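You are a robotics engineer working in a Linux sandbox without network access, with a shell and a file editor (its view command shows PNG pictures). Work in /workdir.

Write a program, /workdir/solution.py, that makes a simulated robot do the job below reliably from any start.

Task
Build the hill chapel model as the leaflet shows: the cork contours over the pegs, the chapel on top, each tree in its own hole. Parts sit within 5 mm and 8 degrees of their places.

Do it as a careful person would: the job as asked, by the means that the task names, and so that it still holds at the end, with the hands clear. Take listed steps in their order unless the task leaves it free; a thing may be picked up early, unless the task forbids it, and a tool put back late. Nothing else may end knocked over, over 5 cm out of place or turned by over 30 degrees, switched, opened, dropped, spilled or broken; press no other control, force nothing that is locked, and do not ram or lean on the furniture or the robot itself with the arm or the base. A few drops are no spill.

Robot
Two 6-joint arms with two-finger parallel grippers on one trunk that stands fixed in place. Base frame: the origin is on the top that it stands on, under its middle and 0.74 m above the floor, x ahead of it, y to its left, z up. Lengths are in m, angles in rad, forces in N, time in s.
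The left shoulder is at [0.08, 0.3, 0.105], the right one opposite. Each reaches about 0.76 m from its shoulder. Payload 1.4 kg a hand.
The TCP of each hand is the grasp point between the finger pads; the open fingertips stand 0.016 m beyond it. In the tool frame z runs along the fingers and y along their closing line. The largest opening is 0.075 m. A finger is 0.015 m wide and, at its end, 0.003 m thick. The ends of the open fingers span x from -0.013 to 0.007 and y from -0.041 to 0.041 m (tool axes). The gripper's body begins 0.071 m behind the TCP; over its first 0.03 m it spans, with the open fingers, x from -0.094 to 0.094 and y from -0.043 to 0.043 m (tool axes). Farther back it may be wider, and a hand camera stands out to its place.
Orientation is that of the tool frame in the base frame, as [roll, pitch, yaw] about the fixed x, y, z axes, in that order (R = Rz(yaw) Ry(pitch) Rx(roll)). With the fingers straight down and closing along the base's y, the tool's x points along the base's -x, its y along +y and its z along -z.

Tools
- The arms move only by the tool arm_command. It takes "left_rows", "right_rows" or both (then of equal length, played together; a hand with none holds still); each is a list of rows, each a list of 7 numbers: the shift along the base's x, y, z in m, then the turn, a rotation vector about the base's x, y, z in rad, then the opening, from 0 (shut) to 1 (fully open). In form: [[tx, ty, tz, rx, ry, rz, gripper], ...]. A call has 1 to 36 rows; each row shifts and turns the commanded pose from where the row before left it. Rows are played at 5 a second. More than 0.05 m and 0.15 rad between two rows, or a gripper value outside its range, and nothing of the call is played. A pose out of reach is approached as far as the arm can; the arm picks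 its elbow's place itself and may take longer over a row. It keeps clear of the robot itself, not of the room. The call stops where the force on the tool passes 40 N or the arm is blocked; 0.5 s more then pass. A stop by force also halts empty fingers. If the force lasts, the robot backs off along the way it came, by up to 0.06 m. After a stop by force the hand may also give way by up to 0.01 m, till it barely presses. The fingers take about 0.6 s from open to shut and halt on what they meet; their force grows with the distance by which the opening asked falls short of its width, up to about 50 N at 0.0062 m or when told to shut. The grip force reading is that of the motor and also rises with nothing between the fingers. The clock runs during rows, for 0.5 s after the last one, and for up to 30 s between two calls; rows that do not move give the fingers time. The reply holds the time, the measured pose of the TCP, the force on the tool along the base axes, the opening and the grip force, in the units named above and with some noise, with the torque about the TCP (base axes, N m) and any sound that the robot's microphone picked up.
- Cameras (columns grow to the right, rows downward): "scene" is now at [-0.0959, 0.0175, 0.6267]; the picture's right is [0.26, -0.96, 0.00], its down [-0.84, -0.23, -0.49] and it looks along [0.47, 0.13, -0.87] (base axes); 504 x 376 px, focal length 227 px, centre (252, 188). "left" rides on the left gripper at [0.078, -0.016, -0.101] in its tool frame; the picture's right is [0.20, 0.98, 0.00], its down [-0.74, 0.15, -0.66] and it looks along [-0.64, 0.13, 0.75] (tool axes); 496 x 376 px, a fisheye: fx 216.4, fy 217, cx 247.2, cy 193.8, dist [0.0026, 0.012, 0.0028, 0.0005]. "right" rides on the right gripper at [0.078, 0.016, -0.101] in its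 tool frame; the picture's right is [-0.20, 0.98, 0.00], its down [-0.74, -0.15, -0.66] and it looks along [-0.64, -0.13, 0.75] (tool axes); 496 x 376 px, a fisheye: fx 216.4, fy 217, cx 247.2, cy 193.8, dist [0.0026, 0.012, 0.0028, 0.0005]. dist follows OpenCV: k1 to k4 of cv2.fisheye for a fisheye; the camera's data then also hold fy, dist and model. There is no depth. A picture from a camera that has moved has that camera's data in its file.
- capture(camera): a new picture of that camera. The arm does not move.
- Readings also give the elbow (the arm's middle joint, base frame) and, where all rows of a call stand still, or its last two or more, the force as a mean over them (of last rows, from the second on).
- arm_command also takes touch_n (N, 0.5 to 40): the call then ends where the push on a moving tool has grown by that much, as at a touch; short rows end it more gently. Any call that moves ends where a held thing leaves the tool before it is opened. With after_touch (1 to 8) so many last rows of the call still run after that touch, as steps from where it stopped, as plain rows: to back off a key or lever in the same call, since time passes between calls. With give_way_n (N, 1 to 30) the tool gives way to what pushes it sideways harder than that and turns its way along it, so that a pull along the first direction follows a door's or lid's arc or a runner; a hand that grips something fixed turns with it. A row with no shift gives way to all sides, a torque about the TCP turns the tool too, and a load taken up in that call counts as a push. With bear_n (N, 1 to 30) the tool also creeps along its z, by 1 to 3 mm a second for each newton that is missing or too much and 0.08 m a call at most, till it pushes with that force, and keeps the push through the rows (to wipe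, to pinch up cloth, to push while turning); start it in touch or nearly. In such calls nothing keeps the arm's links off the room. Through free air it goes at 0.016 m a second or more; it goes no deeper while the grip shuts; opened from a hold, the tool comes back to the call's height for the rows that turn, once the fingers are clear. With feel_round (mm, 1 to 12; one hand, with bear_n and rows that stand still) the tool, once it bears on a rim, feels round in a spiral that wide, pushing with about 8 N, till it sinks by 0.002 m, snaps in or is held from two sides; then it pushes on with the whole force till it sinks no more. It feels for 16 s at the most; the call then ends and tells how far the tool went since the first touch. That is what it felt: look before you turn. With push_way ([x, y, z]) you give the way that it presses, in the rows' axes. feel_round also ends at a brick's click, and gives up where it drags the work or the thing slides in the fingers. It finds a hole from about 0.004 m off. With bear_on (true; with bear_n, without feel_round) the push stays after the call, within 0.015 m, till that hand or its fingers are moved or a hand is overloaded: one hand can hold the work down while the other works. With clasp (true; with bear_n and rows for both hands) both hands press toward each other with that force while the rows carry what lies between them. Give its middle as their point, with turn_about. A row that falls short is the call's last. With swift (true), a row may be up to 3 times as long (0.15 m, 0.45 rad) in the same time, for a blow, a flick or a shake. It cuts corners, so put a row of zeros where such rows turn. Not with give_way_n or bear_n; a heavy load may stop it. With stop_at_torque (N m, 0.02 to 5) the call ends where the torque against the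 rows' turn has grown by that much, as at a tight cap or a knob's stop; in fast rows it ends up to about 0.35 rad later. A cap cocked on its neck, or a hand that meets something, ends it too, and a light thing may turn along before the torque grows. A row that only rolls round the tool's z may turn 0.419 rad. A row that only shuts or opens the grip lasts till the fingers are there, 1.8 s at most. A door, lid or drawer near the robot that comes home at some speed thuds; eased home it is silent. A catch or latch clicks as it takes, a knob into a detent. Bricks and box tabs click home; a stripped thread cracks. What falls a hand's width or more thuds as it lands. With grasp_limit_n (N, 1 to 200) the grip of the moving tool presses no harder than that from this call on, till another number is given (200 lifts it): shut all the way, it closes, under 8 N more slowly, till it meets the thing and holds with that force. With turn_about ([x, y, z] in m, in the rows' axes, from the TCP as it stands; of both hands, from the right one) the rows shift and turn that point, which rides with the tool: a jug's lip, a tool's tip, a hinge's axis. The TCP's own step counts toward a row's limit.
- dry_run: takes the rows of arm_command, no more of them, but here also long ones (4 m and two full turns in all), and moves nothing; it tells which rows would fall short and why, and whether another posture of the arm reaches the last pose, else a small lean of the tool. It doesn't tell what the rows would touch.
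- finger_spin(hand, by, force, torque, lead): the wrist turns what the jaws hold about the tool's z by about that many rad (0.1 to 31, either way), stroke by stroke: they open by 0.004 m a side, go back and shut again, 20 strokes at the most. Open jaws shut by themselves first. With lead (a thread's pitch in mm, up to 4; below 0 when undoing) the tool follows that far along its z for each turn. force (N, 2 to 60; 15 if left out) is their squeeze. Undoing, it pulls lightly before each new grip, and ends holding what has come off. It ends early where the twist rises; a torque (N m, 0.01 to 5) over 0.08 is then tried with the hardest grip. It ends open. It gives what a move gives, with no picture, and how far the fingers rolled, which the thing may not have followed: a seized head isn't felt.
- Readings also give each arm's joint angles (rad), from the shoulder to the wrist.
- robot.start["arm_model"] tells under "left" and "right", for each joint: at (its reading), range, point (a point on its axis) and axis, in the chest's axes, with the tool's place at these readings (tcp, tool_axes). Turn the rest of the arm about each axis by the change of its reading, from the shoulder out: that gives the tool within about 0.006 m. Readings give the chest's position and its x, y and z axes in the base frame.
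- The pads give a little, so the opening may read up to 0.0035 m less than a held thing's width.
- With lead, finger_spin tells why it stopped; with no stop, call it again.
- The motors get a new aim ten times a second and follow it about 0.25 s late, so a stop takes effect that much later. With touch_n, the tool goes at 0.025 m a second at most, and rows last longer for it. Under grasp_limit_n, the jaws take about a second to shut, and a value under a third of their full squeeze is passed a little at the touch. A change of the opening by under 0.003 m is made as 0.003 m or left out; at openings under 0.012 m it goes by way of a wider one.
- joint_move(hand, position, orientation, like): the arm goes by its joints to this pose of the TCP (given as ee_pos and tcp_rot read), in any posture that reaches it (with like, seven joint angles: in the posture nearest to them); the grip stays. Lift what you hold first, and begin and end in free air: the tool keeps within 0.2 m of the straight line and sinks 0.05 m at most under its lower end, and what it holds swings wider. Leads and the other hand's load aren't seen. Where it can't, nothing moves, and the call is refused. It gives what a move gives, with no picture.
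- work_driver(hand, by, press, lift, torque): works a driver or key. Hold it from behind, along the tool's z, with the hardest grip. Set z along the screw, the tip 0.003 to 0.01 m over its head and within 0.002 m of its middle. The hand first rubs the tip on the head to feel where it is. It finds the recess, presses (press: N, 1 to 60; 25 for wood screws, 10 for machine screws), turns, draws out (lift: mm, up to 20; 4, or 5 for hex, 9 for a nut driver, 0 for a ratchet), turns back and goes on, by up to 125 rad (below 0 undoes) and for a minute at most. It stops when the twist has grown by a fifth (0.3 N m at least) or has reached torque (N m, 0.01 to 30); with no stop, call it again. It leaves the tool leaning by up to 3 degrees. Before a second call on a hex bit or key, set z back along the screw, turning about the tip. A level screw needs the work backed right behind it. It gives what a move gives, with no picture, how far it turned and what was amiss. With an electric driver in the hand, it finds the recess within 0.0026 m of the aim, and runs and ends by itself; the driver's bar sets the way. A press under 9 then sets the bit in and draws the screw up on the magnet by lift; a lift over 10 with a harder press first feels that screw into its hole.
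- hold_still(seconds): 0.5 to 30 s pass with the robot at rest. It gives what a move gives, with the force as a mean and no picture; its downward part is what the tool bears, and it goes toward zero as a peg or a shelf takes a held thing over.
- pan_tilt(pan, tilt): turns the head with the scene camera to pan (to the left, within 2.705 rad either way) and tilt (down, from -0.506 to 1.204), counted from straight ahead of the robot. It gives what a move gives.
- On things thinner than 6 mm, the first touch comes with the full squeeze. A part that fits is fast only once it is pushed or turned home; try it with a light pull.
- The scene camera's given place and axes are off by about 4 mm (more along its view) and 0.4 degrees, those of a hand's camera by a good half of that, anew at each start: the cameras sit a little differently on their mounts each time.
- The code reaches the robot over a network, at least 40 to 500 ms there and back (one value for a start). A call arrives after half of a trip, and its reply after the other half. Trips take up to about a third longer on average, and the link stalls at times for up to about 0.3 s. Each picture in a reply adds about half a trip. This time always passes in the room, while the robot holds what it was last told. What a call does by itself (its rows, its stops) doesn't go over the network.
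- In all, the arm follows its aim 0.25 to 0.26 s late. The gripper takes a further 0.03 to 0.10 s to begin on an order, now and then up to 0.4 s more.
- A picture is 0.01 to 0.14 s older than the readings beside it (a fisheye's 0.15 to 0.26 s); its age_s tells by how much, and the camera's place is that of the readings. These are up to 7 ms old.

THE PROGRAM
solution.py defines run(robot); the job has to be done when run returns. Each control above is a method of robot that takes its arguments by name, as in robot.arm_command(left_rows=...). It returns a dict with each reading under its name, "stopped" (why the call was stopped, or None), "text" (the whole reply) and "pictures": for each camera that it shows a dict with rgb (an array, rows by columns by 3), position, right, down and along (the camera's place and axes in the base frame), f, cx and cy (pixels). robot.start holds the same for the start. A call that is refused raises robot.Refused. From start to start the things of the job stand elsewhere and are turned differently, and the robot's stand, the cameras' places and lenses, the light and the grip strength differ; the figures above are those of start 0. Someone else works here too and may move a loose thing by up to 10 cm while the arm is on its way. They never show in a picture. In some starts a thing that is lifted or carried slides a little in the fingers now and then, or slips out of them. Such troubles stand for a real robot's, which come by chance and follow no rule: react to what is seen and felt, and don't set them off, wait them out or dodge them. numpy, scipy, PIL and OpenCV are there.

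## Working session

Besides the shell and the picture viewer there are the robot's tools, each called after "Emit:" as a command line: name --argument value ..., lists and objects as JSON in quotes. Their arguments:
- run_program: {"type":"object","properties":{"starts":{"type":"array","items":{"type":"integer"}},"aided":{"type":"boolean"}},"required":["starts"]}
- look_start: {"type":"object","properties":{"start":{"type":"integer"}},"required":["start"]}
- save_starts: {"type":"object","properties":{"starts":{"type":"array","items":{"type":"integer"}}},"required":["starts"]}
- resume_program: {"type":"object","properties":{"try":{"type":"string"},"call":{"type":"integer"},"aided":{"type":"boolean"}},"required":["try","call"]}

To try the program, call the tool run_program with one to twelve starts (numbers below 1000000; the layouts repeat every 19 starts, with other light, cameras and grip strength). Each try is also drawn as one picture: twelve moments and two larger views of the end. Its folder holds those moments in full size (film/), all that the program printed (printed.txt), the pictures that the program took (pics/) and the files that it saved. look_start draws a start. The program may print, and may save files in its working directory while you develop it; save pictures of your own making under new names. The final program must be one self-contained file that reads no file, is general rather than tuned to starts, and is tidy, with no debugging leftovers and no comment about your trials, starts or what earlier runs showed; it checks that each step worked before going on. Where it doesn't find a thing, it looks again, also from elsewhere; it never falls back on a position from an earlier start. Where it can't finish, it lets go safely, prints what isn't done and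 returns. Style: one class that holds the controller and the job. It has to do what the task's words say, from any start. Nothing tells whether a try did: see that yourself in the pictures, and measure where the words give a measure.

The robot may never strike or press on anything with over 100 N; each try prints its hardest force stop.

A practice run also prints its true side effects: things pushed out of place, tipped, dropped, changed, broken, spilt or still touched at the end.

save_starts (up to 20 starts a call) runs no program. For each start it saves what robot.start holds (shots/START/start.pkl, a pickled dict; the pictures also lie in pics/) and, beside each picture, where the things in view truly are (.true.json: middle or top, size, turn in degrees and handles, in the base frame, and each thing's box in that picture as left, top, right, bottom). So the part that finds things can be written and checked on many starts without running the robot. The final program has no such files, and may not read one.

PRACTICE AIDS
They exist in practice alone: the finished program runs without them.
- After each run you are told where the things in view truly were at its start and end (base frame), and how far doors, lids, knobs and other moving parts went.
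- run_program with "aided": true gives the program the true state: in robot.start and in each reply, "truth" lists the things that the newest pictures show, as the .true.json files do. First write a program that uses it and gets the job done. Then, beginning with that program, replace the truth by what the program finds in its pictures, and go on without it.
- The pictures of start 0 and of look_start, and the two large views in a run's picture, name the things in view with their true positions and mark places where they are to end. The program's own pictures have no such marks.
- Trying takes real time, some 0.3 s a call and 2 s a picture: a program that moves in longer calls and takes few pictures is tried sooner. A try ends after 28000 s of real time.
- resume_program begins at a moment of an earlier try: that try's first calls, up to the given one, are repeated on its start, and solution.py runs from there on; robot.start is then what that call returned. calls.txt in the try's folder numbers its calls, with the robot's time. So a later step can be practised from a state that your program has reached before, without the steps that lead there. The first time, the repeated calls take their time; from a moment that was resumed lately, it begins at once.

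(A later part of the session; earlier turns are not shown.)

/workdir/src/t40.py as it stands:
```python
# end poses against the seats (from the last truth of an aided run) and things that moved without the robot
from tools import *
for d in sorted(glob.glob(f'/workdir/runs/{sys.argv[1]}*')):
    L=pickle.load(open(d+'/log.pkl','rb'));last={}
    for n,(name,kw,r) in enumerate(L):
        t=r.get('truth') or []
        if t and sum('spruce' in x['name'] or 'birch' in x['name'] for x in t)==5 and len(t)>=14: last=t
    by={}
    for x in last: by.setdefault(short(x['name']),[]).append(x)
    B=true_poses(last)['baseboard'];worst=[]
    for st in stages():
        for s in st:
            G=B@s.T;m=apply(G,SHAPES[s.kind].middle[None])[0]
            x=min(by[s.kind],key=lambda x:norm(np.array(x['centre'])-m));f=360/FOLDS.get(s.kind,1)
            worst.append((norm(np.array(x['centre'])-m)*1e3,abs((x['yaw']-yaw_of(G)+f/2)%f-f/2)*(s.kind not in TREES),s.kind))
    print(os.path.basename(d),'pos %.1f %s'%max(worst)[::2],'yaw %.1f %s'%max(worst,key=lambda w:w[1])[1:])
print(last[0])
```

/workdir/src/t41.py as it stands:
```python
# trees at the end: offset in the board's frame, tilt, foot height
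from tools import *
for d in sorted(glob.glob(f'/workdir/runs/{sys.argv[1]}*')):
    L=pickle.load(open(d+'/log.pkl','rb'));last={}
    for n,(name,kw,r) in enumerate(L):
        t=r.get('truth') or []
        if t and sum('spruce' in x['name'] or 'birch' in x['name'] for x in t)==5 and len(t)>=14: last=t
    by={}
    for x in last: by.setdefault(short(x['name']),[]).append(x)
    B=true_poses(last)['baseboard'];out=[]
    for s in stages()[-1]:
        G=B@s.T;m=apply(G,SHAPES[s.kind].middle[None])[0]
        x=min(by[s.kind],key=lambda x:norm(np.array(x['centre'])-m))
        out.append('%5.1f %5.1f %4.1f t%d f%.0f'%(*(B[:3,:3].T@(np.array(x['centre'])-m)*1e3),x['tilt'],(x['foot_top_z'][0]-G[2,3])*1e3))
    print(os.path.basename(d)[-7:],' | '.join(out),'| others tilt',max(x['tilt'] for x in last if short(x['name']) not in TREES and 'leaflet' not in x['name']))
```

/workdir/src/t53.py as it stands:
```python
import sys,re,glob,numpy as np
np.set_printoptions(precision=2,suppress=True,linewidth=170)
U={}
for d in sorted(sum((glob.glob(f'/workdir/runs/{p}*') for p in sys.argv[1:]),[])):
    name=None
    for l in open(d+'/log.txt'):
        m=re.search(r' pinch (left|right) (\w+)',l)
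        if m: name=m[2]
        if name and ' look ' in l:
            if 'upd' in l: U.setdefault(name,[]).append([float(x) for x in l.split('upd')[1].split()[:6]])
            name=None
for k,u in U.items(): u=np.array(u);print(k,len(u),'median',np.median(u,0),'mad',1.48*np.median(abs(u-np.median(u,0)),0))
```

Emit:
run_program --starts '[100,101,102,103,104,105,106,107,108,109,110,111]' --aided true

```text
start 100: the program ran to its end; ended at 715 s after 375 calls; force stops 0; side effects: none; picture: runs/023_start100/film.png
truly, at the start (base frame, m): hill model baseboard middle [0.405, 0.243, 0.046], turned 43.0 degrees; largest cork contour middle [0.581, 0.496, 0.005], turned 38.0 degrees; large cork contour middle [0.133, 0.119, 0.005], turned 43.0 degrees; medium cork contour middle [0.25, 0.005, 0.005], turned 51.0 degrees; small cork contour middle [0.714, 0.374, 0.005], turned 71.0 degrees; smallest cork contour middle [0.336, -0.096, 0.005], turned 58.0 degrees; model chapel nave middle [0.441, -0.015, 0.022], turned 54.0 degrees; model chapel tower middle [0.646, 0.201, 0.033], turned 38.0 degrees; model chapel spire middle [0.542, 0.145, 0.025], turned 81.0 degrees; model spruce middle [0.418, 0.086, 0.036], turned 45.0 degrees; model spruce middle [0.484, 0.152, 0.036], turned 45.0 degrees; model spruce middle [0.518, 0.185, 0.036], turned 45.0 degrees; model birch middle [0.451, 0.119, 0.029], turned 45.0 degrees; model birch middle [0.551, 0.219, 0.029], turned 45.0 degrees; hill chapel leaflet middle [0.353, 0.589, 0.133], turned 43.0 degrees
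truly, at the end (base frame, m): hill model baseboard middle [0.405, 0.243, 0.046], turned 43.0 degrees; largest cork contour middle [0.41, 0.243, 0.035], turned 43.0 degrees; large cork contour middle [0.399, 0.242, 0.045], turned 43.0 degrees; medium cork contour middle [0.388, 0.24, 0.055], turned 43.0 degrees; small cork contour middle [0.38, 0.239, 0.065], turned 43.0 degrees; smallest cork contour middle [0.375, 0.238, 0.075], turned 43.0 degrees; model chapel nave middle [0.384, 0.248, 0.102], turned 43.0 degrees; model chapel tower middle [0.349, 0.215, 0.113], turned 43.0 degrees; model chapel spire middle [0.349, 0.215, 0.163], turned 43.0 degrees; model spruce middle [0.483, 0.307, 0.062], turned 73.0 degrees; model spruce middle [0.439, 0.316, 0.072], turned 104.0 degrees; model spruce middle [0.464, 0.254, 0.072], turned -2.0 degrees; model birch middle [0.394, 0.173, 0.065], turned 28.0 degrees; model birch middle [0.459, 0.201, 0.055], turned 44.0 degrees; hill chapel leaflet middle [0.353, 0.589, 0.133], turned 43.0 degrees
The model is built.
wall 1446 sim 715 cpu 114 calls 375

start 101: the program ran to its end; ended at 653 s after 339 calls; force stops 0; side effects: none; picture: runs/023_start101/film.png
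truly, at the start (base frame, m): hill model baseboard middle [0.373, 0.251, 0.046], turned 48.0 degrees; largest cork contour middle [0.606, 0.522, 0.005], turned 69.0 degrees; large cork contour middle [0.134, 0.128, 0.005], turned 34.0 degrees; medium cork contour middle [0.252, -0.009, 0.005], turned 49.0 degrees; small cork contour middle [0.704, 0.318, 0.005], turned 57.0 degrees; smallest cork contour middle [0.32, -0.131, 0.005], turned 43.0 degrees; model chapel nave middle [0.509, 0.05, 0.022], turned 28.0 degrees; model chapel tower middle [0.545, 0.118, 0.033], turned 26.0 degrees; model chapel spire middle [0.615, 0.229, 0.025], turned 39.0 degrees; model spruce middle [0.418, 0.086, 0.036], turned 45.0 degrees; model spruce middle [0.484, 0.152, 0.036], turned 45.0 degrees; model birch middle [0.451, 0.119, 0.029], turned 45.0 degrees; model birch middle [0.551, 0.219, 0.029], turned 45.0 degrees; hill chapel leaflet middle [0.234, 0.587, 0.133], turned 31.0 degrees
truly, at the end (base frame, m): hill model baseboard middle [0.373, 0.251, 0.046], turned 48.0 degrees; largest cork contour middle [0.379, 0.252, 0.035], turned 48.0 degrees; large cork contour middle [0.367, 0.249, 0.045], turned 48.0 degrees; medium cork contour middle [0.357, 0.246, 0.055], turned 48.0 degrees; small cork contour middle [0.348, 0.245, 0.065], turned 48.0 degrees; smallest cork contour middle [0.343, 0.244, 0.075], turned 48.0 degrees; model chapel nave middle [0.352, 0.254, 0.102], turned 48.0 degrees; model chapel tower middle [0.32, 0.218, 0.113], turned 48.0 degrees; model chapel spire middle [0.32, 0.218, 0.163], turned 48.0 degrees; model spruce middle [0.431, 0.267, 0.072], turned 64.0 degrees; model spruce middle [0.4, 0.327, 0.072], turned 154.0 degrees; model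 spruce middle [0.446, 0.322, 0.062], turned 63.0 degrees; model birch middle [0.369, 0.18, 0.065], turned 33.0 degrees; model birch middle [0.431, 0.214, 0.055], turned 64.0 degrees; hill chapel leaflet middle [0.234, 0.587, 0.133], turned 31.0 degrees
The model is built.
wall 1287 sim 653 cpu 97 calls 339

start 102: the program ran to its end; ended at 522 s after 301 calls; force stops 0; side effects: none; picture: runs/023_start102/film.png
truly, at the start (base frame, m): hill model baseboard middle [0.405, 0.256, 0.046], turned 43.0 degrees; largest cork contour middle [0.601, 0.522, 0.005], turned 34.0 degrees; large cork contour middle [0.182, 0.104, 0.005], turned 50.0 degrees; medium cork contour middle [0.262, -0.022, 0.005], turned 41.0 degrees; small cork contour middle [0.674, 0.309, 0.005], turned 73.0 degrees; smallest cork contour middle [0.377, -0.07, 0.005], turned 39.0 degrees; model chapel nave middle [0.472, 0.03, 0.022], turned 27.0 degrees; model chapel tower middle [0.562, 0.135, 0.033], turned 61.0 degrees; model chapel spire middle [0.619, 0.15, 0.025], turned 26.0 degrees; model spruce middle [0.418, 0.086, 0.036], turned 45.0 degrees; model spruce middle [0.484, 0.152, 0.036], turned 45.0 degrees; model spruce middle [0.518, 0.185, 0.036], turned 45.0 degrees; model birch middle [0.451, 0.119, 0.029], turned 45.0 degrees; model birch middle [0.551, 0.219, 0.029], turned 45.0 degrees; hill chapel leaflet middle [0.344, 0.65, 0.133], turned 26.0 degrees
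truly, at the end (base frame, m): hill model baseboard middle [0.405, 0.256, 0.046], turned 43.0 degrees; largest cork contour middle [0.411, 0.257, 0.035], turned 43.0 degrees; large cork contour middle [0.399, 0.256, 0.045], turned 43.0 degrees; medium cork contour middle [0.388, 0.253, 0.055], turned 43.0 degrees; small cork contour middle [0.38, 0.253, 0.065], turned 43.0 degrees; smallest cork contour middle [0.374, 0.252, 0.075], turned 43.0 degrees; model chapel nave middle [0.383, 0.261, 0.102], turned 43.0 degrees; model chapel tower middle [0.348, 0.228, 0.113], turned 43.0 degrees; model chapel spire middle [0.349, 0.228, 0.163], turned 43.0 degrees; model spruce middle [0.481, 0.32, 0.062], turned 74.0 degrees; model spruce middle [0.464, 0.267, 0.072], turned 13.0 degrees; model spruce middle [0.438, 0.33, 0.072], turned 118.0 degrees; model birch middle [0.394, 0.187, 0.065], turned 28.0 degrees; model birch middle [0.459, 0.215, 0.055], turned 58.0 degrees
The model is built.
wall 1032 sim 522 cpu 84 calls 301

start 103: the program ran to its end; ended at 717 s after 352 calls; force stops 0; side effects: none; picture: runs/023_start103/film.png
truly, at the start (base frame, m): hill model baseboard middle [0.395, 0.254, 0.046], turned 38.0 degrees; largest cork contour middle [0.576, 0.465, 0.005], turned 45.0 degrees; large cork contour middle [0.159, 0.128, 0.005], turned 52.0 degrees; medium cork contour middle [0.253, 0.006, 0.005], turned 48.0 degrees; small cork contour middle [0.681, 0.306, 0.005], turned 52.0 degrees; smallest cork contour middle [0.334, -0.082, 0.005], turned 39.0 degrees; model chapel nave middle [0.431, -0.015, 0.022], turned 82.0 degrees; model chapel tower middle [0.466, 0.056, 0.033], turned 71.0 degrees; model chapel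 spire middle [0.582, 0.12, 0.025], turned 69.0 degrees; model spruce middle [0.418, 0.086, 0.036], turned 45.0 degrees; model spruce middle [0.484, 0.152, 0.036], turned 45.0 degrees; model spruce middle [0.518, 0.185, 0.036], turned 45.0 degrees; model birch middle [0.451, 0.119, 0.029], turned 45.0 degrees; model birch middle [0.551, 0.219, 0.029], turned 45.0 degrees; hill chapel leaflet middle [0.395, 0.643, 0.133], turned 31.0 degrees
truly, at the end (base frame, m): hill model baseboard middle [0.395, 0.254, 0.046], turned 38.0 degrees; largest cork contour middle [0.4, 0.254, 0.035], turned 38.0 degrees; large cork contour middle [0.388, 0.253, 0.045], turned 38.0 degrees; medium cork contour middle [0.377, 0.252, 0.055], turned 38.0 degrees; small cork contour middle [0.369, 0.252, 0.065], turned 38.0 degrees; smallest cork contour middle [0.364, 0.252, 0.075], turned 38.0 degrees; model chapel nave middle [0.374, 0.26, 0.102], turned 38.0 degrees; model chapel tower middle [0.336, 0.231, 0.113], turned 39.0 degrees; model chapel spire middle [0.336, 0.231, 0.163], turned 39.0 degrees; model spruce middle [0.478, 0.312, 0.062], turned 115.0 degrees; model spruce middle [0.434, 0.324, 0.072], turned 113.0 degrees; model spruce middle [0.454, 0.26, 0.072], turned 23.0 degrees; model birch middle [0.378, 0.185, 0.065], turned 23.0 degrees; model birch middle [0.445, 0.208, 0.055], turned 54.0 degrees
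The model is built.
wall 1399 sim 716 cpu 95 calls 352

start 104: the program ran to its end; ended at 645 s after 327 calls; force stops 0; side effects: none; picture: runs/023_start104/film.png
truly, at the start (base frame, m): hill model baseboard middle [0.403, 0.28, 0.046], turned 46.0 degrees; largest cork contour middle [0.587, 0.528, 0.005], turned 36.0 degrees; large cork contour middle [0.151, 0.145, 0.005], turned 29.0 degrees; medium cork contour middle [0.272, 0.025, 0.005], turned 40.0 degrees; small cork contour middle [0.703, 0.294, 0.005], turned 48.0 degrees; smallest cork contour middle [0.325, -0.104, 0.005], turned 64.0 degrees; model chapel nave middle [0.501, 0.051, 0.022], turned 15.0 degrees; model chapel tower middle [0.572, 0.265, 0.033], turned 59.0 degrees; model chapel spire middle [0.587, 0.146, 0.025], turned 46.0 degrees; model spruce middle [0.418, 0.086, 0.036], turned 45.0 degrees; model spruce middle [0.484, 0.152, 0.036], turned 45.0 degrees; model spruce middle [0.518, 0.185, 0.036], turned 45.0 degrees; model birch middle [0.451, 0.119, 0.029], turned 45.0 degrees; model birch middle [0.551, 0.219, 0.029], turned 45.0 degrees; hill chapel leaflet middle [0.306, 0.605, 0.133], turned 44.0 degrees
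truly, at the end (base frame, m): hill model baseboard middle [0.403, 0.28, 0.046], turned 46.0 degrees; largest cork contour middle [0.409, 0.281, 0.035], turned 46.0 degrees; large cork contour middle [0.397, 0.279, 0.045], turned 46.0 degrees; medium cork contour middle [0.386, 0.276, 0.055], turned 46.0 degrees; small cork contour middle [0.378, 0.275, 0.065], turned 46.0 degrees; smallest cork contour middle [0.373, 0.274, 0.075], turned 46.0 degrees; model chapel nave middle [0.382, 0.283, 0.102], turned 46.0 degrees; model chapel tower middle [0.348, 0.249, 0.113], turned 46.0 degrees; model chapel spire middle [0.348, 0.249, 0.163], turned 46.0 degrees; model spruce middle [0.461, 0.294, 0.072], turned 76.0 degrees; model spruce middle [0.48, 0.348, 0.062], turned 77.0 degrees; model spruce middle [0.433, 0.354, 0.072], turned 121.0 degrees; model birch middle [0.395, 0.21, 0.065], turned 31.0 degrees; model birch middle [0.459, 0.241, 0.055], turned 61.0 degrees; hill chapel leaflet middle [0.306, 0.605, 0.133], turned 44.0 degrees
The model is built.
wall 1281 sim 645 cpu 99 calls 327

start 105: the program ran to its end; ended at 789 s after 373 calls; force stops 0; side effects: none; picture: runs/023_start105/film.png
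truly, at the start (base frame, m): hill model baseboard middle [0.367, 0.253, 0.046], turned 51.0 degrees; largest cork contour middle [0.556, 0.443, 0.005], turned 45.0 degrees; large cork contour middle [0.156, 0.095, 0.005], turned 34.0 degrees; medium cork contour middle [0.283, 0.008, 0.005], turned 44.0 degrees; small cork contour middle [0.688, 0.299, 0.005], turned 64.0 degrees; smallest cork contour middle [0.346, -0.077, 0.005], turned 46.0 degrees; model chapel nave middle [0.438, -0.012, 0.022], turned 43.0 degrees; model chapel tower middle [0.508, 0.075, 0.033], turned 39.0 degrees; model chapel spire middle [0.564, 0.101, 0.025], turned 37.0 degrees; model spruce middle [0.418, 0.086, 0.036], turned 45.0 degrees; model spruce middle [0.484, 0.152, 0.036], turned 45.0 degrees; model spruce middle [0.518, 0.185, 0.036], turned 45.0 degrees; model birch middle [0.451, 0.119, 0.029], turned 45.0 degrees; model birch middle [0.551, 0.219, 0.029], turned 45.0 degrees; hill chapel leaflet middle [0.368, 0.624, 0.133], turned 38.0 degrees
truly, at the end (base frame, m): hill model baseboard middle [0.367, 0.253, 0.046], turned 51.0 degrees; largest cork contour middle [0.373, 0.254, 0.035], turned 51.0 degrees; large cork contour middle [0.361, 0.252, 0.045], turned 51.0 degrees; medium cork contour middle [0.351, 0.249, 0.055], turned 51.0 degrees; small cork contour middle [0.343, 0.246, 0.065], turned 52.0 degrees; smallest cork contour middle [0.338, 0.245, 0.075], turned 51.0 degrees; model chapel nave middle [0.346, 0.255, 0.102], turned 51.0 degrees; model chapel tower middle [0.316, 0.218, 0.113], turned 51.0 degrees; model chapel spire middle [0.316, 0.218, 0.163], turned 51.0 degrees; model spruce middle [0.424, 0.272, 0.072], turned 81.0 degrees; model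 spruce middle [0.436, 0.327, 0.062], turned 126.0 degrees; model spruce middle [0.39, 0.331, 0.072], turned 125.0 degrees; model birch middle [0.366, 0.183, 0.065], turned 36.0 degrees; model birch middle [0.427, 0.219, 0.055], turned 66.0 degrees; hill chapel leaflet middle [0.368, 0.624, 0.133], turned 38.0 degrees
The model is built.
wall 1699 sim 789 cpu 95 calls 373

start 106: the program ran to its end; ended at 678 s after 333 calls; force stops 0; side effects: none; picture: runs/023_start106/film.png
truly, at the start (base frame, m): hill model baseboard middle [0.371, 0.241, 0.046], turned 41.0 degrees; largest cork contour middle [0.562, 0.518, 0.005], turned 39.0 degrees; large cork contour middle [0.145, 0.083, 0.005], turned 41.0 degrees; medium cork contour middle [0.228, -0.048, 0.005], turned 51.0 degrees; small cork contour middle [0.667, 0.346, 0.005], turned 66.0 degrees; smallest cork contour middle [0.387, -0.059, 0.005], turned 47.0 degrees; model chapel nave middle [0.475, 0.046, 0.022], turned 68.0 degrees; model chapel tower middle [0.594, 0.256, 0.033], turned 42.0 degrees; model chapel spire middle [0.585, 0.186, 0.025], turned 69.0 degrees; model spruce middle [0.418, 0.086, 0.036], turned 45.0 degrees; model spruce middle [0.484, 0.152, 0.036], turned 45.0 degrees; model spruce middle [0.518, 0.185, 0.036], turned 45.0 degrees; model birch middle [0.451, 0.119, 0.029], turned 45.0 degrees; model birch middle [0.551, 0.219, 0.029], turned 45.0 degrees; hill chapel leaflet middle [0.367, 0.638, 0.133], turned 42.0 degrees
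truly, at the end (base frame, m): hill model baseboard middle [0.371, 0.241, 0.046], turned 41.0 degrees; largest cork contour middle [0.377, 0.242, 0.035], turned 41.0 degrees; large cork contour middle [0.365, 0.241, 0.045], turned 41.0 degrees; medium cork contour middle [0.354, 0.239, 0.055], turned 41.0 degrees; small cork contour middle [0.346, 0.238, 0.065], turned 41.0 degrees; smallest cork contour middle [0.341, 0.238, 0.075], turned 41.0 degrees; model chapel nave middle [0.35, 0.247, 0.102], turned 41.0 degrees; model chapel tower middle [0.314, 0.215, 0.113], turned 40.0 degrees; model chapel spire middle [0.314, 0.215, 0.163], turned 41.0 degrees; model spruce middle [0.407, 0.314, 0.072], turned 146.0 degrees; model spruce middle [0.452, 0.303, 0.062], turned 56.0 degrees; model spruce middle [0.43, 0.25, 0.072], turned -4.0 degrees; model birch middle [0.358, 0.172, 0.065], turned 26.0 degrees; model birch middle [0.424, 0.198, 0.055], turned 70.0 degrees
The model is built.
wall 1332 sim 677 cpu 104 calls 333

start 107: the program ran to its end; ended at 678 s after 351 calls; force stops 0; side effects: none; picture: runs/023_start107/film.png
truly, at the start (base frame, m): hill model baseboard middle [0.398, 0.274, 0.046], turned 60.0 degrees; largest cork contour middle [0.573, 0.525, 0.005], turned 44.0 degrees; large cork contour middle [0.144, 0.11, 0.005], turned 27.0 degrees; medium cork contour middle [0.27, 0.003, 0.005], turned 42.0 degrees; small cork contour middle [0.655, 0.353, 0.005], turned 13.0 degrees; smallest cork contour middle [0.31, -0.102, 0.005], turned 47.0 degrees; model chapel nave middle [0.505, 0.038, 0.022], turned 49.0 degrees; model chapel tower middle [0.542, 0.104, 0.033], turned 38.0 degrees; model chapel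 spire middle [0.613, 0.191, 0.025], turned 55.0 degrees; model spruce middle [0.418, 0.086, 0.036], turned 45.0 degrees; model spruce middle [0.484, 0.152, 0.036], turned 45.0 degrees; model spruce middle [0.518, 0.185, 0.036], turned 45.0 degrees; model birch middle [0.451, 0.119, 0.029], turned 45.0 degrees; model birch middle [0.551, 0.219, 0.029], turned 45.0 degrees; hill chapel leaflet middle [0.299, 0.622, 0.133], turned 23.0 degrees
truly, at the end (base frame, m): hill model baseboard middle [0.398, 0.274, 0.046], turned 60.0 degrees; largest cork contour middle [0.403, 0.275, 0.035], turned 60.0 degrees; large cork contour middle [0.392, 0.271, 0.045], turned 60.0 degrees; medium cork contour middle [0.382, 0.266, 0.055], turned 59.0 degrees; small cork contour middle [0.375, 0.263, 0.065], turned 59.0 degrees; smallest cork contour middle [0.37, 0.26, 0.075], turned 59.0 degrees; model chapel nave middle [0.376, 0.272, 0.102], turned 59.0 degrees; model chapel tower middle [0.352, 0.231, 0.113], turned 59.0 degrees; model chapel spire middle [0.352, 0.231, 0.163], turned 59.0 degrees; model spruce middle [0.409, 0.353, 0.072], turned -2.0 degrees; model spruce middle [0.455, 0.357, 0.062], turned 74.0 degrees; model spruce middle [0.452, 0.301, 0.072], turned 29.0 degrees; model birch middle [0.407, 0.203, 0.065], turned 45.0 degrees; model birch middle [0.461, 0.249, 0.055], turned 73.0 degrees; hill chapel leaflet middle [0.299, 0.622, 0.133], turned 23.0 degrees
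The model is built.
wall 1384 sim 678 cpu 91 calls 351

start 108: the program ran to its end; ended at 570 s after 335 calls; force stops 0; side effects: none; picture: runs/023_start108/film.png
truly, at the start (base frame, m): hill model baseboard middle [0.371, 0.242, 0.046], turned 50.0 degrees; largest cork contour middle [0.536, 0.472, 0.005], turned 46.0 degrees; large cork contour middle [0.166, 0.084, 0.005], turned 41.0 degrees; medium cork contour middle [0.248, -0.041, 0.005], turned 44.0 degrees; small cork contour middle [0.721, 0.315, 0.005], turned 36.0 degrees; smallest cork contour middle [0.37, -0.077, 0.005], turned 50.0 degrees; model chapel nave middle [0.478, 0.033, 0.022], turned 24.0 degrees; model chapel tower middle [0.548, 0.125, 0.033], turned 29.0 degrees; model chapel spire middle [0.603, 0.17, 0.025], turned 34.0 degrees; model spruce middle [0.418, 0.086, 0.036], turned 45.0 degrees; model spruce middle [0.484, 0.152, 0.036], turned 45.0 degrees; model spruce middle [0.518, 0.185, 0.036], turned 45.0 degrees; model birch middle [0.451, 0.119, 0.029], turned 45.0 degrees; model birch middle [0.551, 0.219, 0.029], turned 45.0 degrees; hill chapel leaflet middle [0.309, 0.63, 0.133], turned 22.0 degrees
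truly, at the end (base frame, m): hill model baseboard middle [0.371, 0.242, 0.046], turned 50.0 degrees; largest cork contour middle [0.376, 0.243, 0.035], turned 50.0 degrees; large cork contour middle [0.365, 0.24, 0.045], turned 50.0 degrees; medium cork contour middle [0.355, 0.237, 0.055], turned 51.0 degrees; small cork contour middle [0.347, 0.235, 0.065], turned 50.0 degrees; smallest cork contour middle [0.342, 0.234, 0.075], turned 50.0 degrees; model chapel nave middle [0.35, 0.245, 0.102], turned 50.0 degrees; model chapel tower middle [0.319, 0.207, 0.113], turned 50.0 degrees; model chapel spire middle [0.318, 0.207, 0.163], turned 50.0 degrees; model spruce middle [0.428, 0.26, 0.072], turned 81.0 degrees; model spruce middle [0.441, 0.315, 0.062], turned 50.0 degrees; model spruce middle [0.394, 0.318, 0.072], turned 51.0 degrees; model birch middle [0.368, 0.171, 0.065], turned 35.0 degrees; model birch middle [0.429, 0.207, 0.055], turned 65.0 degrees; hill chapel leaflet middle [0.309, 0.63, 0.133], turned 22.0 degrees
The model is built.
wall 1148 sim 570 cpu 102 calls 335

start 109: the program ran to its end; ended at 837 s after 495 calls; force stops 0; side effects: none; picture: runs/023_start109/film.png
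truly, at the start (base frame, m): hill model baseboard middle [0.461, -0.104, 0.046], turned 0.0 degrees; largest cork contour middle [0.773, -0.087, 0.005], turned 1.0 degrees; large cork contour middle [0.187, 0.006, 0.005], turned 37.0 degrees; medium cork contour middle [0.194, -0.188, 0.005], turned 0.0 degrees; small cork contour middle [0.72, -0.303, 0.005], turned 8.0 degrees; smallest cork contour middle [0.183, -0.296, 0.005], turned 12.0 degrees; model chapel nave middle [0.368, -0.303, 0.022], turned -7.0 degrees; model chapel tower middle [0.585, -0.303, 0.033], turned 4.0 degrees; model chapel spire middle [0.624, -0.178, 0.025], turned 8.0 degrees; model spruce middle [0.356, -0.235, 0.036], turned 0.0 degrees; model spruce middle [0.45, -0.235, 0.036], turned 0.0 degrees; model spruce middle [0.497, -0.235, 0.036], turned 0.0 degrees; model birch middle [0.403, -0.235, 0.029], turned 0.0 degrees; model birch middle [0.544, -0.235, 0.029], turned 0.0 degrees; hill chapel leaflet middle [0.724, 0.195, 0.133], turned -11.0 degrees
truly, at the end (base frame, m): hill model baseboard middle [0.461, -0.104, 0.046], turned 0.0 degrees; largest cork contour middle [0.466, -0.107, 0.035], turned 0.0 degrees; large cork contour middle [0.456, -0.1, 0.045], turned 0.0 degrees; medium cork contour middle [0.446, -0.094, 0.055], turned 0.0 degrees; small cork contour middle [0.44, -0.089, 0.065], turned 0.0 degrees; smallest cork contour middle [0.436, -0.086, 0.075], turned 0.0 degrees; model chapel nave middle [0.449, -0.085, 0.102], turned 0.0 degrees; model chapel tower middle [0.401, -0.085, 0.113], turned 0.0 degrees; model chapel spire middle [0.4, -0.085, 0.163], turned 0.0 degrees; model spruce middle [0.512, -0.136, 0.072], turned -15.0 degrees; model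 spruce middle [0.536, -0.073, 0.072], turned 14.0 degrees; model spruce middle [0.562, -0.11, 0.062], turned 14.0 degrees; model birch middle [0.472, -0.171, 0.055], turned 14.0 degrees; model birch middle [0.406, -0.147, 0.065], turned 60.0 degrees
The model is built.
wall 1904 sim 837 cpu 122 calls 495

start 110: the program ran to its end; ended at 672 s after 375 calls; force stops 0; side effects: none; picture: runs/023_start110/film.png
truly, at the start (base frame, m): hill model baseboard middle [0.376, 0.252, 0.046], turned 46.0 degrees; largest cork contour middle [0.589, 0.509, 0.005], turned 39.0 degrees; large cork contour middle [0.132, 0.111, 0.005], turned 64.0 degrees; medium cork contour middle [0.267, -0.006, 0.005], turned 46.0 degrees; small cork contour middle [0.688, 0.3, 0.005], turned 75.0 degrees; smallest cork contour middle [0.371, -0.045, 0.005], turned 50.0 degrees; model chapel nave middle [0.476, 0.037, 0.022], turned 26.0 degrees; model chapel tower middle [0.586, 0.114, 0.033], turned 42.0 degrees; model chapel spire middle [0.615, 0.154, 0.025], turned 49.0 degrees; model spruce middle [0.418, 0.086, 0.036], turned 45.0 degrees; model spruce middle [0.484, 0.152, 0.036], turned 45.0 degrees; model spruce middle [0.518, 0.185, 0.036], turned 45.0 degrees; model birch middle [0.451, 0.119, 0.029], turned 45.0 degrees; model birch middle [0.551, 0.219, 0.029], turned 45.0 degrees; hill chapel leaflet middle [0.378, 0.625, 0.133], turned 36.0 degrees
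truly, at the end (base frame, m): hill model baseboard middle [0.376, 0.252, 0.046], turned 46.0 degrees; largest cork contour middle [0.382, 0.253, 0.035], turned 46.0 degrees; large cork contour middle [0.369, 0.251, 0.045], turned 46.0 degrees; medium cork contour middle [0.359, 0.249, 0.055], turned 46.0 degrees; small cork contour middle [0.351, 0.247, 0.065], turned 46.0 degrees; smallest cork contour middle [0.345, 0.246, 0.075], turned 46.0 degrees; model chapel nave middle [0.355, 0.257, 0.102], turned 46.0 degrees; model chapel tower middle [0.321, 0.222, 0.113], turned 46.0 degrees; model chapel spire middle [0.321, 0.222, 0.163], turned 46.0 degrees; model spruce middle [0.434, 0.266, 0.072], turned 77.0 degrees; model spruce middle [0.451, 0.321, 0.062], turned 123.0 degrees; model spruce middle [0.406, 0.327, 0.072], turned 46.0 degrees; model birch middle [0.368, 0.182, 0.065], turned 31.0 degrees; model birch middle [0.432, 0.214, 0.055], turned 61.0 degrees; hill chapel leaflet middle [0.378, 0.625, 0.133], turned 36.0 degrees
The model is built.
wall 1406 sim 671 cpu 98 calls 375

start 111: the program ran to its end; ended at 749 s after 375 calls; force stops 0; side effects: none; picture: runs/023_start111/film.png
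truly, at the start (base frame, m): hill model baseboard middle [0.393, 0.239, 0.046], turned 43.0 degrees; largest cork contour middle [0.562, 0.44, 0.005], turned 40.0 degrees; large cork contour middle [0.117, 0.133, 0.005], turned 38.0 degrees; medium cork contour middle [0.244, 0.03, 0.005], turned 58.0 degrees; small cork contour middle [0.657, 0.254, 0.005], turned 51.0 degrees; smallest cork contour middle [0.312, -0.117, 0.005], turned 41.0 degrees; model chapel nave middle [0.459, 0.009, 0.022], turned 68.0 degrees; model chapel tower middle [0.523, 0.101, 0.033], turned 25.0 degrees; model chapel spire middle [0.601, 0.151, 0.025], turned 66.0 degrees; model spruce middle [0.418, 0.086, 0.036], turned 45.0 degrees; model spruce middle [0.484, 0.152, 0.036], turned 45.0 degrees; model spruce middle [0.518, 0.185, 0.036], turned 45.0 degrees; model birch middle [0.451, 0.119, 0.029], turned 45.0 degrees; model birch middle [0.551, 0.219, 0.029], turned 45.0 degrees; hill chapel leaflet middle [0.39, 0.637, 0.133], turned 29.0 degrees
truly, at the end (base frame, m): hill model baseboard middle [0.393, 0.239, 0.046], turned 43.0 degrees; largest cork contour middle [0.398, 0.239, 0.035], turned 43.0 degrees; large cork contour middle [0.387, 0.238, 0.045], turned 43.0 degrees; medium cork contour middle [0.376, 0.236, 0.055], turned 43.0 degrees; small cork contour middle [0.367, 0.235, 0.065], turned 43.0 degrees; smallest cork contour middle [0.362, 0.235, 0.075], turned 43.0 degrees; model chapel nave middle [0.372, 0.244, 0.102], turned 43.0 degrees; model chapel tower middle [0.336, 0.212, 0.113], turned 42.0 degrees; model chapel spire middle [0.336, 0.212, 0.163], turned 42.0 degrees; model spruce middle [0.452, 0.249, 0.072], turned 73.0 degrees; model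 spruce middle [0.471, 0.302, 0.062], turned 43.0 degrees; model spruce middle [0.428, 0.312, 0.072], turned 118.0 degrees; model birch middle [0.381, 0.169, 0.065], turned 28.0 degrees; model birch middle [0.447, 0.197, 0.055], turned 58.0 degrees
The model is built.
wall 1586 sim 749 cpu 104 calls 375
```

```bash
cd /workdir/src; export OMP_NUM_THREADS=1; python3 ev.py 023 1200; python3 t40.py 023; python3 t41.py 023 | tail -13; python3 t47.py "spruce|birch" 023; python3 t53.py 023
```

```text
023_start100 [largest] 13:LOST largest 13:reach_in! 16:find 23:drag 26:find [small] 92:relay small [smallest] 136:upd(18 1 7 -2 5 2) 143:carry! 143:carry! 143:set_aside [spire] 225:relay spire [birch 1] 374:let_go 375:let_go
023_start101 [large] 32:LOST large 32:approach! 32:find [small] 76:relay small [smallest] 116:relay smallest [birch 1] 338:let_go 339:let_go
023_start102 [smallest] 98:upd(-0 1 10 1 1 1) [birch 1] 300:let_go 301:let_go
023_start103 [small] 75:relay small [smallest] 119:relay smallest [birch 1] 351:let_go 352:let_go
023_start104 [small] 82:drag 85:find [smallest] 110:relay smallest 113:upd(-18 -1 2 1 -4 -2) [birch 1] 326:let_go 327:let_go
023_start105 [small] 75:relay small [birch 1] 372:let_go 373:let_go
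023_start106 [largest] 11:upd(-13 -6 -3 -0 -1 0) [large] 31:relay large [small] 101:drag 104:find [spruce 2] 234:LOST rack 245:find [birch 1] 332:let_go 333:let_go
023_start107 [smallest] 102:relay smallest 125:LOST smallest 125:reach_in! 128:find [birch 1] 350:let_go 351:let_go
023_start108 [medium] 59:LOST medium 59:reach_in! 62:find [small] 92:drag 95:find [smallest] 124:upd(-3 -17 11 2 2 -0) [birch 1] 334:let_go 335:let_go
023_start109 [largest] 15:drag 18:find 20:relay largest 23:upd(-13 -7 3 -1 -2 -3) [medium] 99:left hand out of reach, approached as far as the a 99:reach_in! 105:left hand out of reach, approached as far as the a 105:reach_in! [small] 152:drag 155:find [smallest] 183:relay smallest [birch 2] 494:let_go 494:let_go
023_start110 [large] 36:left hand out of reach, approached as far as the a 36:reach_in! [small] 98:relay small 110:relay small [birch 1] 374:let_go 375:let_go
023_start111 [large] 35:relay large [smallest] 126:relay smallest 129:upd(-6 11 2 -2 -1 -1) [birch 1] 374:let_go 375:let_go
023_start100 pos 1.2 smallest yaw 0.0 largest
023_start101 pos 1.5 birch yaw 0.0 tower
023_start102 pos 2.5 spruce yaw 0.0 largest
023_start103 pos 1.2 medium yaw 1.0 tower
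023_start104 pos 2.0 spruce yaw 0.0 largest
023_start105 pos 1.3 smallest yaw 1.0 small
023_start106 pos 1.2 smallest yaw 1.0 tower
023_start107 pos 1.5 spruce yaw 1.0 medium
023_start108 pos 1.7 spruce yaw 1.0 medium
023_start109 pos 1.1 birch yaw 0.0 largest
023_start110 pos 1.4 nave yaw 0.0 largest
023_start111 pos 1.5 spruce yaw 1.0 tower
{'name': 'hill model baseboard', 'centre': [0.393, 0.239, 0.046], 'size': [0.25, 0.176, 0.092], 'yaw': 43.0, 'tilt': 0, 'foot_top_z': [0.0, 0.092]}
tart100  -0.5   0.2  0.0 t0 f0 |   0.0  -0.0  0.0 t0 f0 |   0.1  -0.6 -0.0 t0 f0 |   0.4  -0.2 -0.0 t0 f0 |   0.3  -0.5  0.0 t0 f0 | others tilt 0
tart101   0.4  -0.1  0.0 t0 f0 |   0.5  -0.4  0.0 t0 f0 |  -0.1  -0.0 -0.0 t0 f0 |   0.4  -0.4 -0.0 t0 f0 |   0.7  -1.3  0.0 t0 f0 | others tilt 0
tart102  -2.0   1.6  0.0 t5 f-1 |   0.7   0.7  0.0 t0 f0 |   0.0   0.8 -0.0 t0 f0 |   0.4  -0.2 -0.0 t0 f0 |   1.0   0.2  0.0 t0 f0 | others tilt 0
tart103  -0.1   1.2  0.0 t0 f0 |   0.3   0.5  0.0 t0 f0 |  -0.8   0.3 -0.0 t0 f0 |  -0.1   0.4 -0.0 t0 f0 |   0.2  -0.7  0.0 t0 f0 | others tilt 0
tart104   1.2  -1.6  0.0 t4 f-1 |   0.0   0.1  0.0 t0 f0 |  -0.5  -1.0 -0.0 t0 f0 |   0.1   0.0 -0.0 t0 f0 |   0.2   0.3  0.0 t0 f0 | others tilt 0
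tart105  -0.3  -0.5  0.0 t0 f0 |   0.5  -0.5  0.0 t0 f0 |   0.5   0.4 -0.0 t0 f0 |   0.3  -0.3 -0.0 t0 f0 |   1.1  -0.1  0.0 t0 f0 | others tilt 0
tart106   0.6   0.3  0.0 t0 f0 |   1.0   0.3  0.0 t0 f0 |   0.5   0.7 -0.0 t0 f0 |   0.1   0.1 -0.0 t0 f0 |   1.0  -0.3  0.0 t0 f0 | others tilt 0
tart107  -0.8  -1.3  0.0 t0 f0 |  -1.0   0.4  0.0 t0 f0 |  -0.7  -0.8 -0.0 t0 f0 |   0.1  -1.3 -0.0 t0 f0 |  -0.9  -0.1  0.0 t0 f0 | others tilt 0
tart108  -0.3  -0.1  0.0 t0 f0 |  -0.3   0.6  0.0 t0 f0 |  -1.6   0.4 -0.0 t4 f-1 |   0.1  -0.1 -0.0 t0 f0 |  -0.2  -0.1  0.0 t0 f0 | others tilt 0
tart109  -0.2   0.6  0.0 t0 f0 |   0.2   0.5  0.0 t0 f0 |   0.4   0.2 -0.0 t0 f0 |   0.7   0.0 -0.0 t0 f0 |   1.1   0.2  0.0 t0 f0 | others tilt 0
tart110   0.5   0.6  0.0 t0 f0 |   0.8   0.8  0.0 t0 f0 |   0.2  -0.3 -0.0 t0 f0 |   0.1   0.0 -0.0 t0 f0 |   0.2   0.3  0.0 t0 f0 | others tilt 0
tart111  -1.2  -0.5  0.0 t0 f0 |   0.0  -0.0  0.0 t0 f0 |   0.8  -1.3 -0.0 t0 f0 |  -0.3  -0.9 -0.0 t0 f0 |  -0.4   0.2  0.0 t0 f0 | others tilt 0
60 attempts [ 0 54  5  0  0  1]
0 12 6 [0 6]
12 22 29 [ 0 26  2  0  0  1]
22 32 23 [ 0 22  1]
32 90 2 [0 0 2]
023_start100 263 spruce 24 (0.139, -0.025) | 8 s4:0
023_start103 272 spruce 18 (0.112, 0.013) | 9 s4:9 s8:-0
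023_start105 330 birch 17 (-0.018, -0.061) | 10 s4:10 s8:11 | 0
023_start107 222 spruce 24 (0.139, -0.025) | 9 s4:10 s8:10 | -0
023_start109 292 spruce 53 (0.112, 0.013) | 9 s4:9 s8:9 | 8 s4:-0
023_start109 373 spruce 18 (0.088, -0.050) | 9 s4:9 s8:10 | 9 s4:10 s8:10 | 11 s4:11 s8:11 | 8 s4:8 s8:8 | 2
023_start109 457 birch 37 (-0.018, -0.061) | 9 s4:10 s8:10 | -0
023_start111 245 spruce 18 (0.139, -0.025) | 9 s4:10 s8:10 | -0
largest 13 median [ 0.   0.3 -0.2 -0.1  0.1  0. ] mad [0.44 0.15 0.74 0.15 0.15 0.15]
large 14 median [ 0.15  0.3  -0.4  -0.05  0.    0.1 ] mad [0.22 0.07 0.37 0.07 0.15 0.15]
medium 12 median [-0.1   0.3  -0.15  0.    0.1   0.1 ] mad [0.44 0.   0.22 0.07 0.   0.  ]
small 17 median [-0.4  0.3  0.3  0.1  0.   0.2] mad [0.3  0.15 0.59 0.15 0.15 0.15]
smallest 19 median [ 0.  -0.3 -0.3  0.   0.1  0.1] mad [0.3  0.3  0.44 0.44 0.15 0.3 ]
nave 12 median [-0.15  0.25 -0.4   0.15 -0.1   0.1 ] mad [0.44 0.22 0.81 0.22 0.15 0.3 ]
tower 12 median [-0.1  -0.2  -0.8   0.2   0.05  0.1 ] mad [0.37 0.3  0.81 0.37 0.3  0.44]
spire 13 median [-0.5  0.4 -0.1 -0.2 -0.7  0.2] mad [0.44 0.   0.44 0.3  0.3  0.3 ]
spruce 36 median [-0.4   0.25 -0.2   0.1   0.   -0.1 ] mad [0.44 0.37 0.44 0.44 0.15 0.44]
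birch 24 median [-0.2   0.1   0.05  0.1   0.   -0.15] mad [0.22 0.59 0.37 0.44 0.44 0.59]
```

```bash
cd /workdir/src; export OMP_NUM_THREADS=1; cat t41.py; python3 t49.py 023; awk '$1>=385 && $1<=445' ../runs/023_start109/log.txt | grep -v "travel" | cut -c1-200 | head -70
```

```text
# trees at the end: offset in the board's frame, tilt, foot height
from tools import *
for d in sorted(glob.glob(f'/workdir/runs/{sys.argv[1]}*')):
    L=pickle.load(open(d+'/log.pkl','rb'));last={}
    for n,(name,kw,r) in enumerate(L):
        t=r.get('truth') or []
        if t and sum('spruce' in x['name'] or 'birch' in x['name'] for x in t)==5 and len(t)>=14: last=t
    by={}
    for x in last: by.setdefault(short(x['name']),[]).append(x)
    B=true_poses(last)['baseboard'];out=[]
    for s in stages()[-1]:
        G=B@s.T;m=apply(G,SHAPES[s.kind].middle[None])[0]
        x=min(by[s.kind],key=lambda x:norm(np.array(x['centre'])-m))
        out.append('%5.1f %5.1f %4.1f t%d f%.0f'%(*(B[:3,:3].T@(np.array(x['centre'])-m)*1e3),x['tilt'],(x['foot_top_z'][0]-G[2,3])*1e3))
    print(os.path.basename(d)[-7:],' | '.join(out),'| others tilt',max(x['tilt'] for x in last if short(x['name']) not in TREES and 'leaflet' not in x['name']))
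spruce 36 along, across, up, true tilt, est tilt, elevation
 mean [-0.22  0.01  0.08  0.61  0.61 47.41] 
 sd [0.56 0.66 0.38 0.54 0.31 8.9 ]
  elev 35 45 16 [-0.29  0.02  0.08  0.44  0.53 41.79]
  elev 45 90 20 [-0.16  0.01  0.07  0.75  0.68 51.92]
birch 24 along, across, up, true tilt, est tilt, elevation
 mean [-0.23  0.09  0.17  0.58  0.6  46.32] 
 sd [0.62 0.53 0.3  0.57 0.44 4.84]
  elev 35 45 12 [-0.29  0.14  0.13  0.25  0.38 41.86]
  elev 45 90 12 [-0.17  0.04  0.2   0.92  0.82 50.78]
385   682       look 0.92 spruce 1 29/33 | upd 0.1 -0.2 -0.3 0.2 -0.2 0.3 | off 0.8 -1.2 18.3 -0.0 0.6 -0.0
387   686       settle 0.8 -1.2 5.3 -0.0 0.6 -0.1 => 0.5 0.1 1.0 -0.1 -0.2 2.5 n 2 F [5. 1. 0.]
388   686       look 0.91 spruce 1 29/33 | upd 0.0 -0.0 -0.1 0.0 -0.1 0.0 | off 1.5 0.7 14.8 -0.1 -0.1 0.0
391   690       settle 1.5 0.7 2.3 -0.1 -0.1 2.5 => 0.5 0.1 0.9 -0.2 -0.0 2.4 n 3 F [ 2. -0.  0.]
392   692       settle 0.5 0.1 7.4 -0.2 -0.0 2.4 => 0.0 0.3 3.3 -0.2 0.6 2.3 n 1 F [-4. -1.  2.]
393   693       glide -0.5 0.1 12.2 0.4 -0.9 0.3 F [ 4. -1.  5.] open 18.7
395   696       shove 4 -0.5 0.2 9.4 0.6 -0.9 0.3 F [-4. -2.  8.]
397   699       shove 8 -0.5 0.2 9.7 0.6 -0.8 0.3 F [-4. -2. 12.]
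398   699       look 0.94 spruce 1 29/33 | upd 0.0 0.0 -0.3 -0.1 -0.4 -0.1 | off 1.2 0.7 10.9 0.2 -0.8 0.0
399   701       glide -0.8 -0.3 2.5 -0.0 0.0 0.0 F [-2.  0. -2.] open 18.6
400   703       glide -0.7 -0.1 2.4 0.0 -0.2 0.2 F [-6. -1. -1.] open 18.6
401   703       look 0.92 spruce 1 31/34 | upd 0.0 0.0 -0.3 -0.1 -0.3 -0.0 | off 0.1 0.3 21.0 -0.2 -0.1 0.0
403   706       settle 0.1 0.2 7.2 -0.2 -0.1 0.1 => -0.6 -0.0 -1.0 -0.6 0.1 1.8 n 2 F [-2.  0. -1.]
404   706       look 0.93 spruce 1 31/34 | upd 0.1 0.1 0.0 -0.1 0.0 0.0 | off 0.1 0.7 13.0 -0.5 0.2 0.0
404   706       settle 0.0 0.5 -0.3 -0.5 0.2 1.8 => 0.0 0.5 -0.3 -0.5 0.2 1.8 n 0 F 0
405   708       settle 0.0 0.5 6.2 -0.5 0.2 1.8 => 0.7 0.3 3.8 -0.1 -0.6 0.0 n 1 F [6. 1. 2.]
406   709       glide 0.3 1.9 11.7 2.0 -0.4 0.1 F [ 4. -1.  6.] open 18.6
408   712       shove 4 0.6 1.8 9.8 2.2 -0.4 0.1 F [-0. -0.  7.]
410   715       shove 8 0.6 1.7 9.6 2.2 -0.5 0.0 F [-2. -1. 10.]
411   715       look 0.90 spruce 1 30/34 | upd 0.2 -0.0 -0.2 -0.1 -0.1 0.1 | off 3.0 1.8 11.9 2.2 -0.4 -0.0
412   717       glide 0.0 -0.5 2.5 -0.0 -0.1 0.0 F [ 4.  1. -0.] open 18.6
413   719       glide 0.9 -3.7 1.4 0.3 0.1 -0.6 F [-6. -1. -1.] open 18.6
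414   719       look 0.92 spruce 1 30/33 | upd -0.1 0.2 0.0 -0.2 -0.1 -0.3 | off 1.4 -2.6 18.9 0.2 -0.0 -0.0
416   722       settle 1.4 -2.6 5.9 0.2 -0.0 -0.3 => 0.4 -0.3 0.2 0.5 -0.4 2.2 n 2 F [-2.  0. -2.]
417   722       look 0.95 spruce 1 31/34 | upd -0.0 0.0 -0.1 -0.0 -0.1 0.0 | off 0.9 0.5 13.2 0.5 -0.2 0.0
420   727       settle 0.9 0.5 0.7 0.5 -0.2 2.3 => -0.0 -0.4 0.2 0.4 -0.1 1.9 n 3 F [-1.  0. -1.]
421   728       settle -0.0 -0.4 6.7 0.4 -0.1 1.9 => 0.8 0.1 4.8 0.3 -0.7 3.3 n 1 F [-1.  1.  1.]
422   729       glide 0.8 -0.2 13.6 1.0 -1.1 0.1 F [ 8. -0.  5.] open 18.6
424   732       shove 4 0.9 0.0 10.8 1.2 -1.0 -0.1 F [-3. -2.  8.]
426   736       shove 8 1.1 0.5 11.0 1.2 -1.0 -0.0 F [ 1. -1. 13.]
427   736       look 0.92 spruce 1 29/33 | upd 0.1 -0.0 -0.0 0.0 0.1 0.0 | off 2.8 1.4 11.9 1.3 -0.9 -0.0
428   737       glide -0.6 -0.3 2.8 -0.0 -0.1 -0.1 F [-1.  0. -2.] open 18.6
429   739       glide -0.3 -1.2 0.7 0.1 -0.1 -0.1 F [-4. -1. -1.] open 18.6
430   739       look 0.93 spruce 1 30/33 | upd -0.1 0.1 -0.1 -0.2 -0.2 -0.0 | off 0.7 -0.2 21.1 -0.1 -0.0 -0.0
432   742       settle 0.3 -0.7 5.0 -0.1 -0.0 -0.2 => 0.1 0.2 -0.2 -0.1 -0.1 1.6 n 2 F [-2.  0. -1.]
433   742       look 0.94 spruce 1 32/33 | upd -0.0 0.0 0.0 -0.1 -0.0 -0.0 | off 0.7 1.2 16.2 -0.2 -0.0 0.0
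436   747       settle 0.4 0.6 0.6 -0.2 -0.0 1.6 => -0.5 -0.1 -0.2 -0.3 0.0 1.3 n 3 F [ 1.  0. -1.]
437   748       settle -0.5 -0.1 6.3 -0.3 0.0 1.3 => 1.1 0.2 1.5 -0.4 -0.1 2.0 n 1 F [-7. -1.  1.]
438   750       glide 0.7 1.0 10.7 0.6 -1.0 0.1 F [5. 0. 3.] open 18.6
440   752       shove 4 0.8 1.1 7.5 0.6 -1.1 0.1 F [-5. -1.  6.]
442   756       shove 8 0.3 1.2 7.8 0.6 -1.1 0.4 F [-4. -1. 10.]
443   756       look 0.93 spruce 1 30/34 | upd -0.1 0.1 0.1 -0.2 0.1 -0.0 | off 2.4 1.9 11.9 0.7 -1.2 0.0
444   758       glide 1.5 -0.0 5.1 0.0 -0.6 0.0 F [9. 1. 2.] open 18.6
445   760       glide 0.2 0.3 1.0 0.1 0.1 0.0 F [-1. -1.  1.] open 18.6
```

```bash
cd /workdir/src; export OMP_NUM_THREADS=1; cat m.py; python3 m.py c43 2 2 330,250,690,560 023_start109 378 404 411 433; awk '$1>=373 && $1<=384' ../runs/023_start109/log.txt | cut -c1-200; awk '$1>=445 && $1<=457' ../runs/023_start109/log.txt | cut -c1-200
```

```text
import sys,glob,cv2
sys.path.insert(0,'/workdir/dev')
from mont import mont
# usage: m.py out cols scale run n n n [run n n]
out,cols,scale=sys.argv[1],int(sys.argv[2]),float(sys.argv[3]);ims=[];crop=None
for a in sys.argv[4:]:
    if ',' in a: crop=list(map(int,a.split(',')))
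    elif '_' in a or '/' in a: run=a if '/' in a else '/workdir/runs/'+a
    else:
        im=cv2.imread('%s/fit%03d.jpg'%(run,int(a)))
        if crop: im=im[crop[1]:crop[3],crop[0]:crop[2]]
        im=cv2.resize(im,None,fx=scale,fy=scale,interpolation=cv2.INTER_AREA if scale<1 else cv2.INTER_CUBIC);cv2.putText(im,a,(5,20),0,.7,(255,255,255),2);ims.append(im)
mont(ims,cols,1,f'/workdir/v/{out}.png')
373   655     look 0.80 small 61/125 smallest 53/118 birch 1 36/42 | upd -0.5 -0.8 -0.0 0.3 0.6 0.0 | off 0.2 -0.1 -0.1 -0.4 0.6 -0.0
373   655 mount spruce 1 spruce at (0.088, -0.050)
373   655   plan spruce 1 right at [ 1.   0.  39.2] z [-0.3  0.  -0.9] hard 1.1 spot None
373   655   approach right spruce 1
374   665     travel right True [ -8.2   7.2 104.2  71.2  20.2  78.9] err [ 3.7 -4.8  1.5 -0.1 -6.5 -0.4]
375   665     look 0.84 spruce 1 42/42 | upd 0.4 0.4 -0.2 -0.1 0.0 -0.1
375   665   reach_in right spruce 1
376   668     glide 0.2 -1.5 0.1 -0.3 -0.2 -0.4 F [ 0. -1.  2.] open 35.5
377   668     look 0.85 spruce 1 43/43 | upd 0.5 0.5 -0.1 -0.1 0.1 -0.1
377   668     settle 0.7 -1.5 0.2 -0.2 0.1 -0.4 => 0.7 -1.5 0.2 -0.2 0.1 -0.4 n 0 F 0
378   670     glide -1.5 0.9 -0.2 0.0 0.1 0.1 F [ 0. -1.  1.] open 35.5
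379   671     settle -1.6 0.9 -0.2 0.0 0.1 0.1 => 0.1 0.4 -0.2 -0.1 -0.2 0.1 n 1 F [ 2. -0. -1.]
379   671   pinch right spruce 1
381   675   glide -0.3 1.0 -0.2 0.1 0.2 0.1 F [-1.  2. -2.] open 18.7
381   675   put right spruce at (0.088, -0.050)
381   675     carry right
382   679       travel right True [  7.9  34.2  60.9  76.7  19.3 112.2] err [-4.4  2.5  8.6 -5.6 -1.3 -1.9]
383   679       look 0.90 spruce 1 28/32 | upd 0.1 -0.6 -0.8 0.9 -0.2 0.8
383   679     lower right
384   682       glide -0.3 -1.0 0.7 0.1 0.1 0.2 F [ 6. -1.  0.] open 18.7
445   760       glide 0.2 0.3 1.0 0.1 0.1 0.0 F [-1. -1.  1.] open 18.6
446   760       look 0.93 spruce 1 33/35 | upd -0.2 0.1 0.1 -0.1 -0.1 -0.1 | off 0.7 0.1 17.3 0.0 0.1 -0.0
448   764       settle 0.8 0.3 5.5 0.0 0.1 -0.1 => -0.4 0.1 -0.9 -0.0 0.7 -0.1 n 2 F [ 2. -0. -1.]
449   764       look 0.93 spruce 1 30/35 | upd 0.1 -0.0 -0.0 0.0 0.0 0.2 | off 0.4 0.3 10.7 -0.0 1.0 -0.0
451   767       settle 0.5 0.5 -0.6 -0.0 1.0 -0.3 => -0.3 -0.4 0.4 -0.3 0.6 -0.1 n 2 F [ 1. -0.  0.]
452   768       settle -0.3 -0.4 6.9 -0.3 0.6 -0.1 => 0.2 0.6 4.1 -0.3 0.0 1.7 n 1 F [-4. -1.  1.]
453   769       glide -0.8 0.9 5.0 0.4 -0.3 0.1 F [5. 0. 2.] open 18.6
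454   769       look 0.92 spruce 1 24/35 | upd -0.0 0.1 -0.0 -0.1 -0.0 -0.2 | off 0.8 0.2 1.6 0.5 -0.2 0.0
456   773     glide -0.1 2.6 -0.2 0.3 -0.2 0.3 F [-6. -0. -3.] open 28.6
457   773     look 0.87 spruce 1 37/37 birch 1 8/16 | upd 0.7 0.1 -0.0 0.4 0.5 0.2 | off 0.4 0.2 0.2 0.5 0.4 -0.0
457   773 mount birch 2 birch at (-0.018, -0.061)
457   773   plan birch 2 right at [-6.5  0.  40.8] z [ 0.6  0.  -0.8] hard 0.5 spot None
457   773   approach right birch 2[ WARN:0@0.023] global loadsave.cpp:275 findDecoder imread_('/workdir/runs/023_start109/fit378.jpg'): can't open/read file: check file path/integrity
Traceback (most recent call last):
  File "/workdir/src/m.py", line 11, in <module>
    if crop: im=im[crop[1]:crop[3],crop[0]:crop[2]]
                ~~^^^^^^^^^^^^^^^^^^^^^^^^^^^^^^^^^
TypeError: 'NoneType' object is not subscriptable
```

```bash
cd /workdir/src; export OMP_NUM_THREADS=1; python3 m.py c43 2 2 330,200,690,520 023_start109 383 404 411 433
```

```text
(no output)
```

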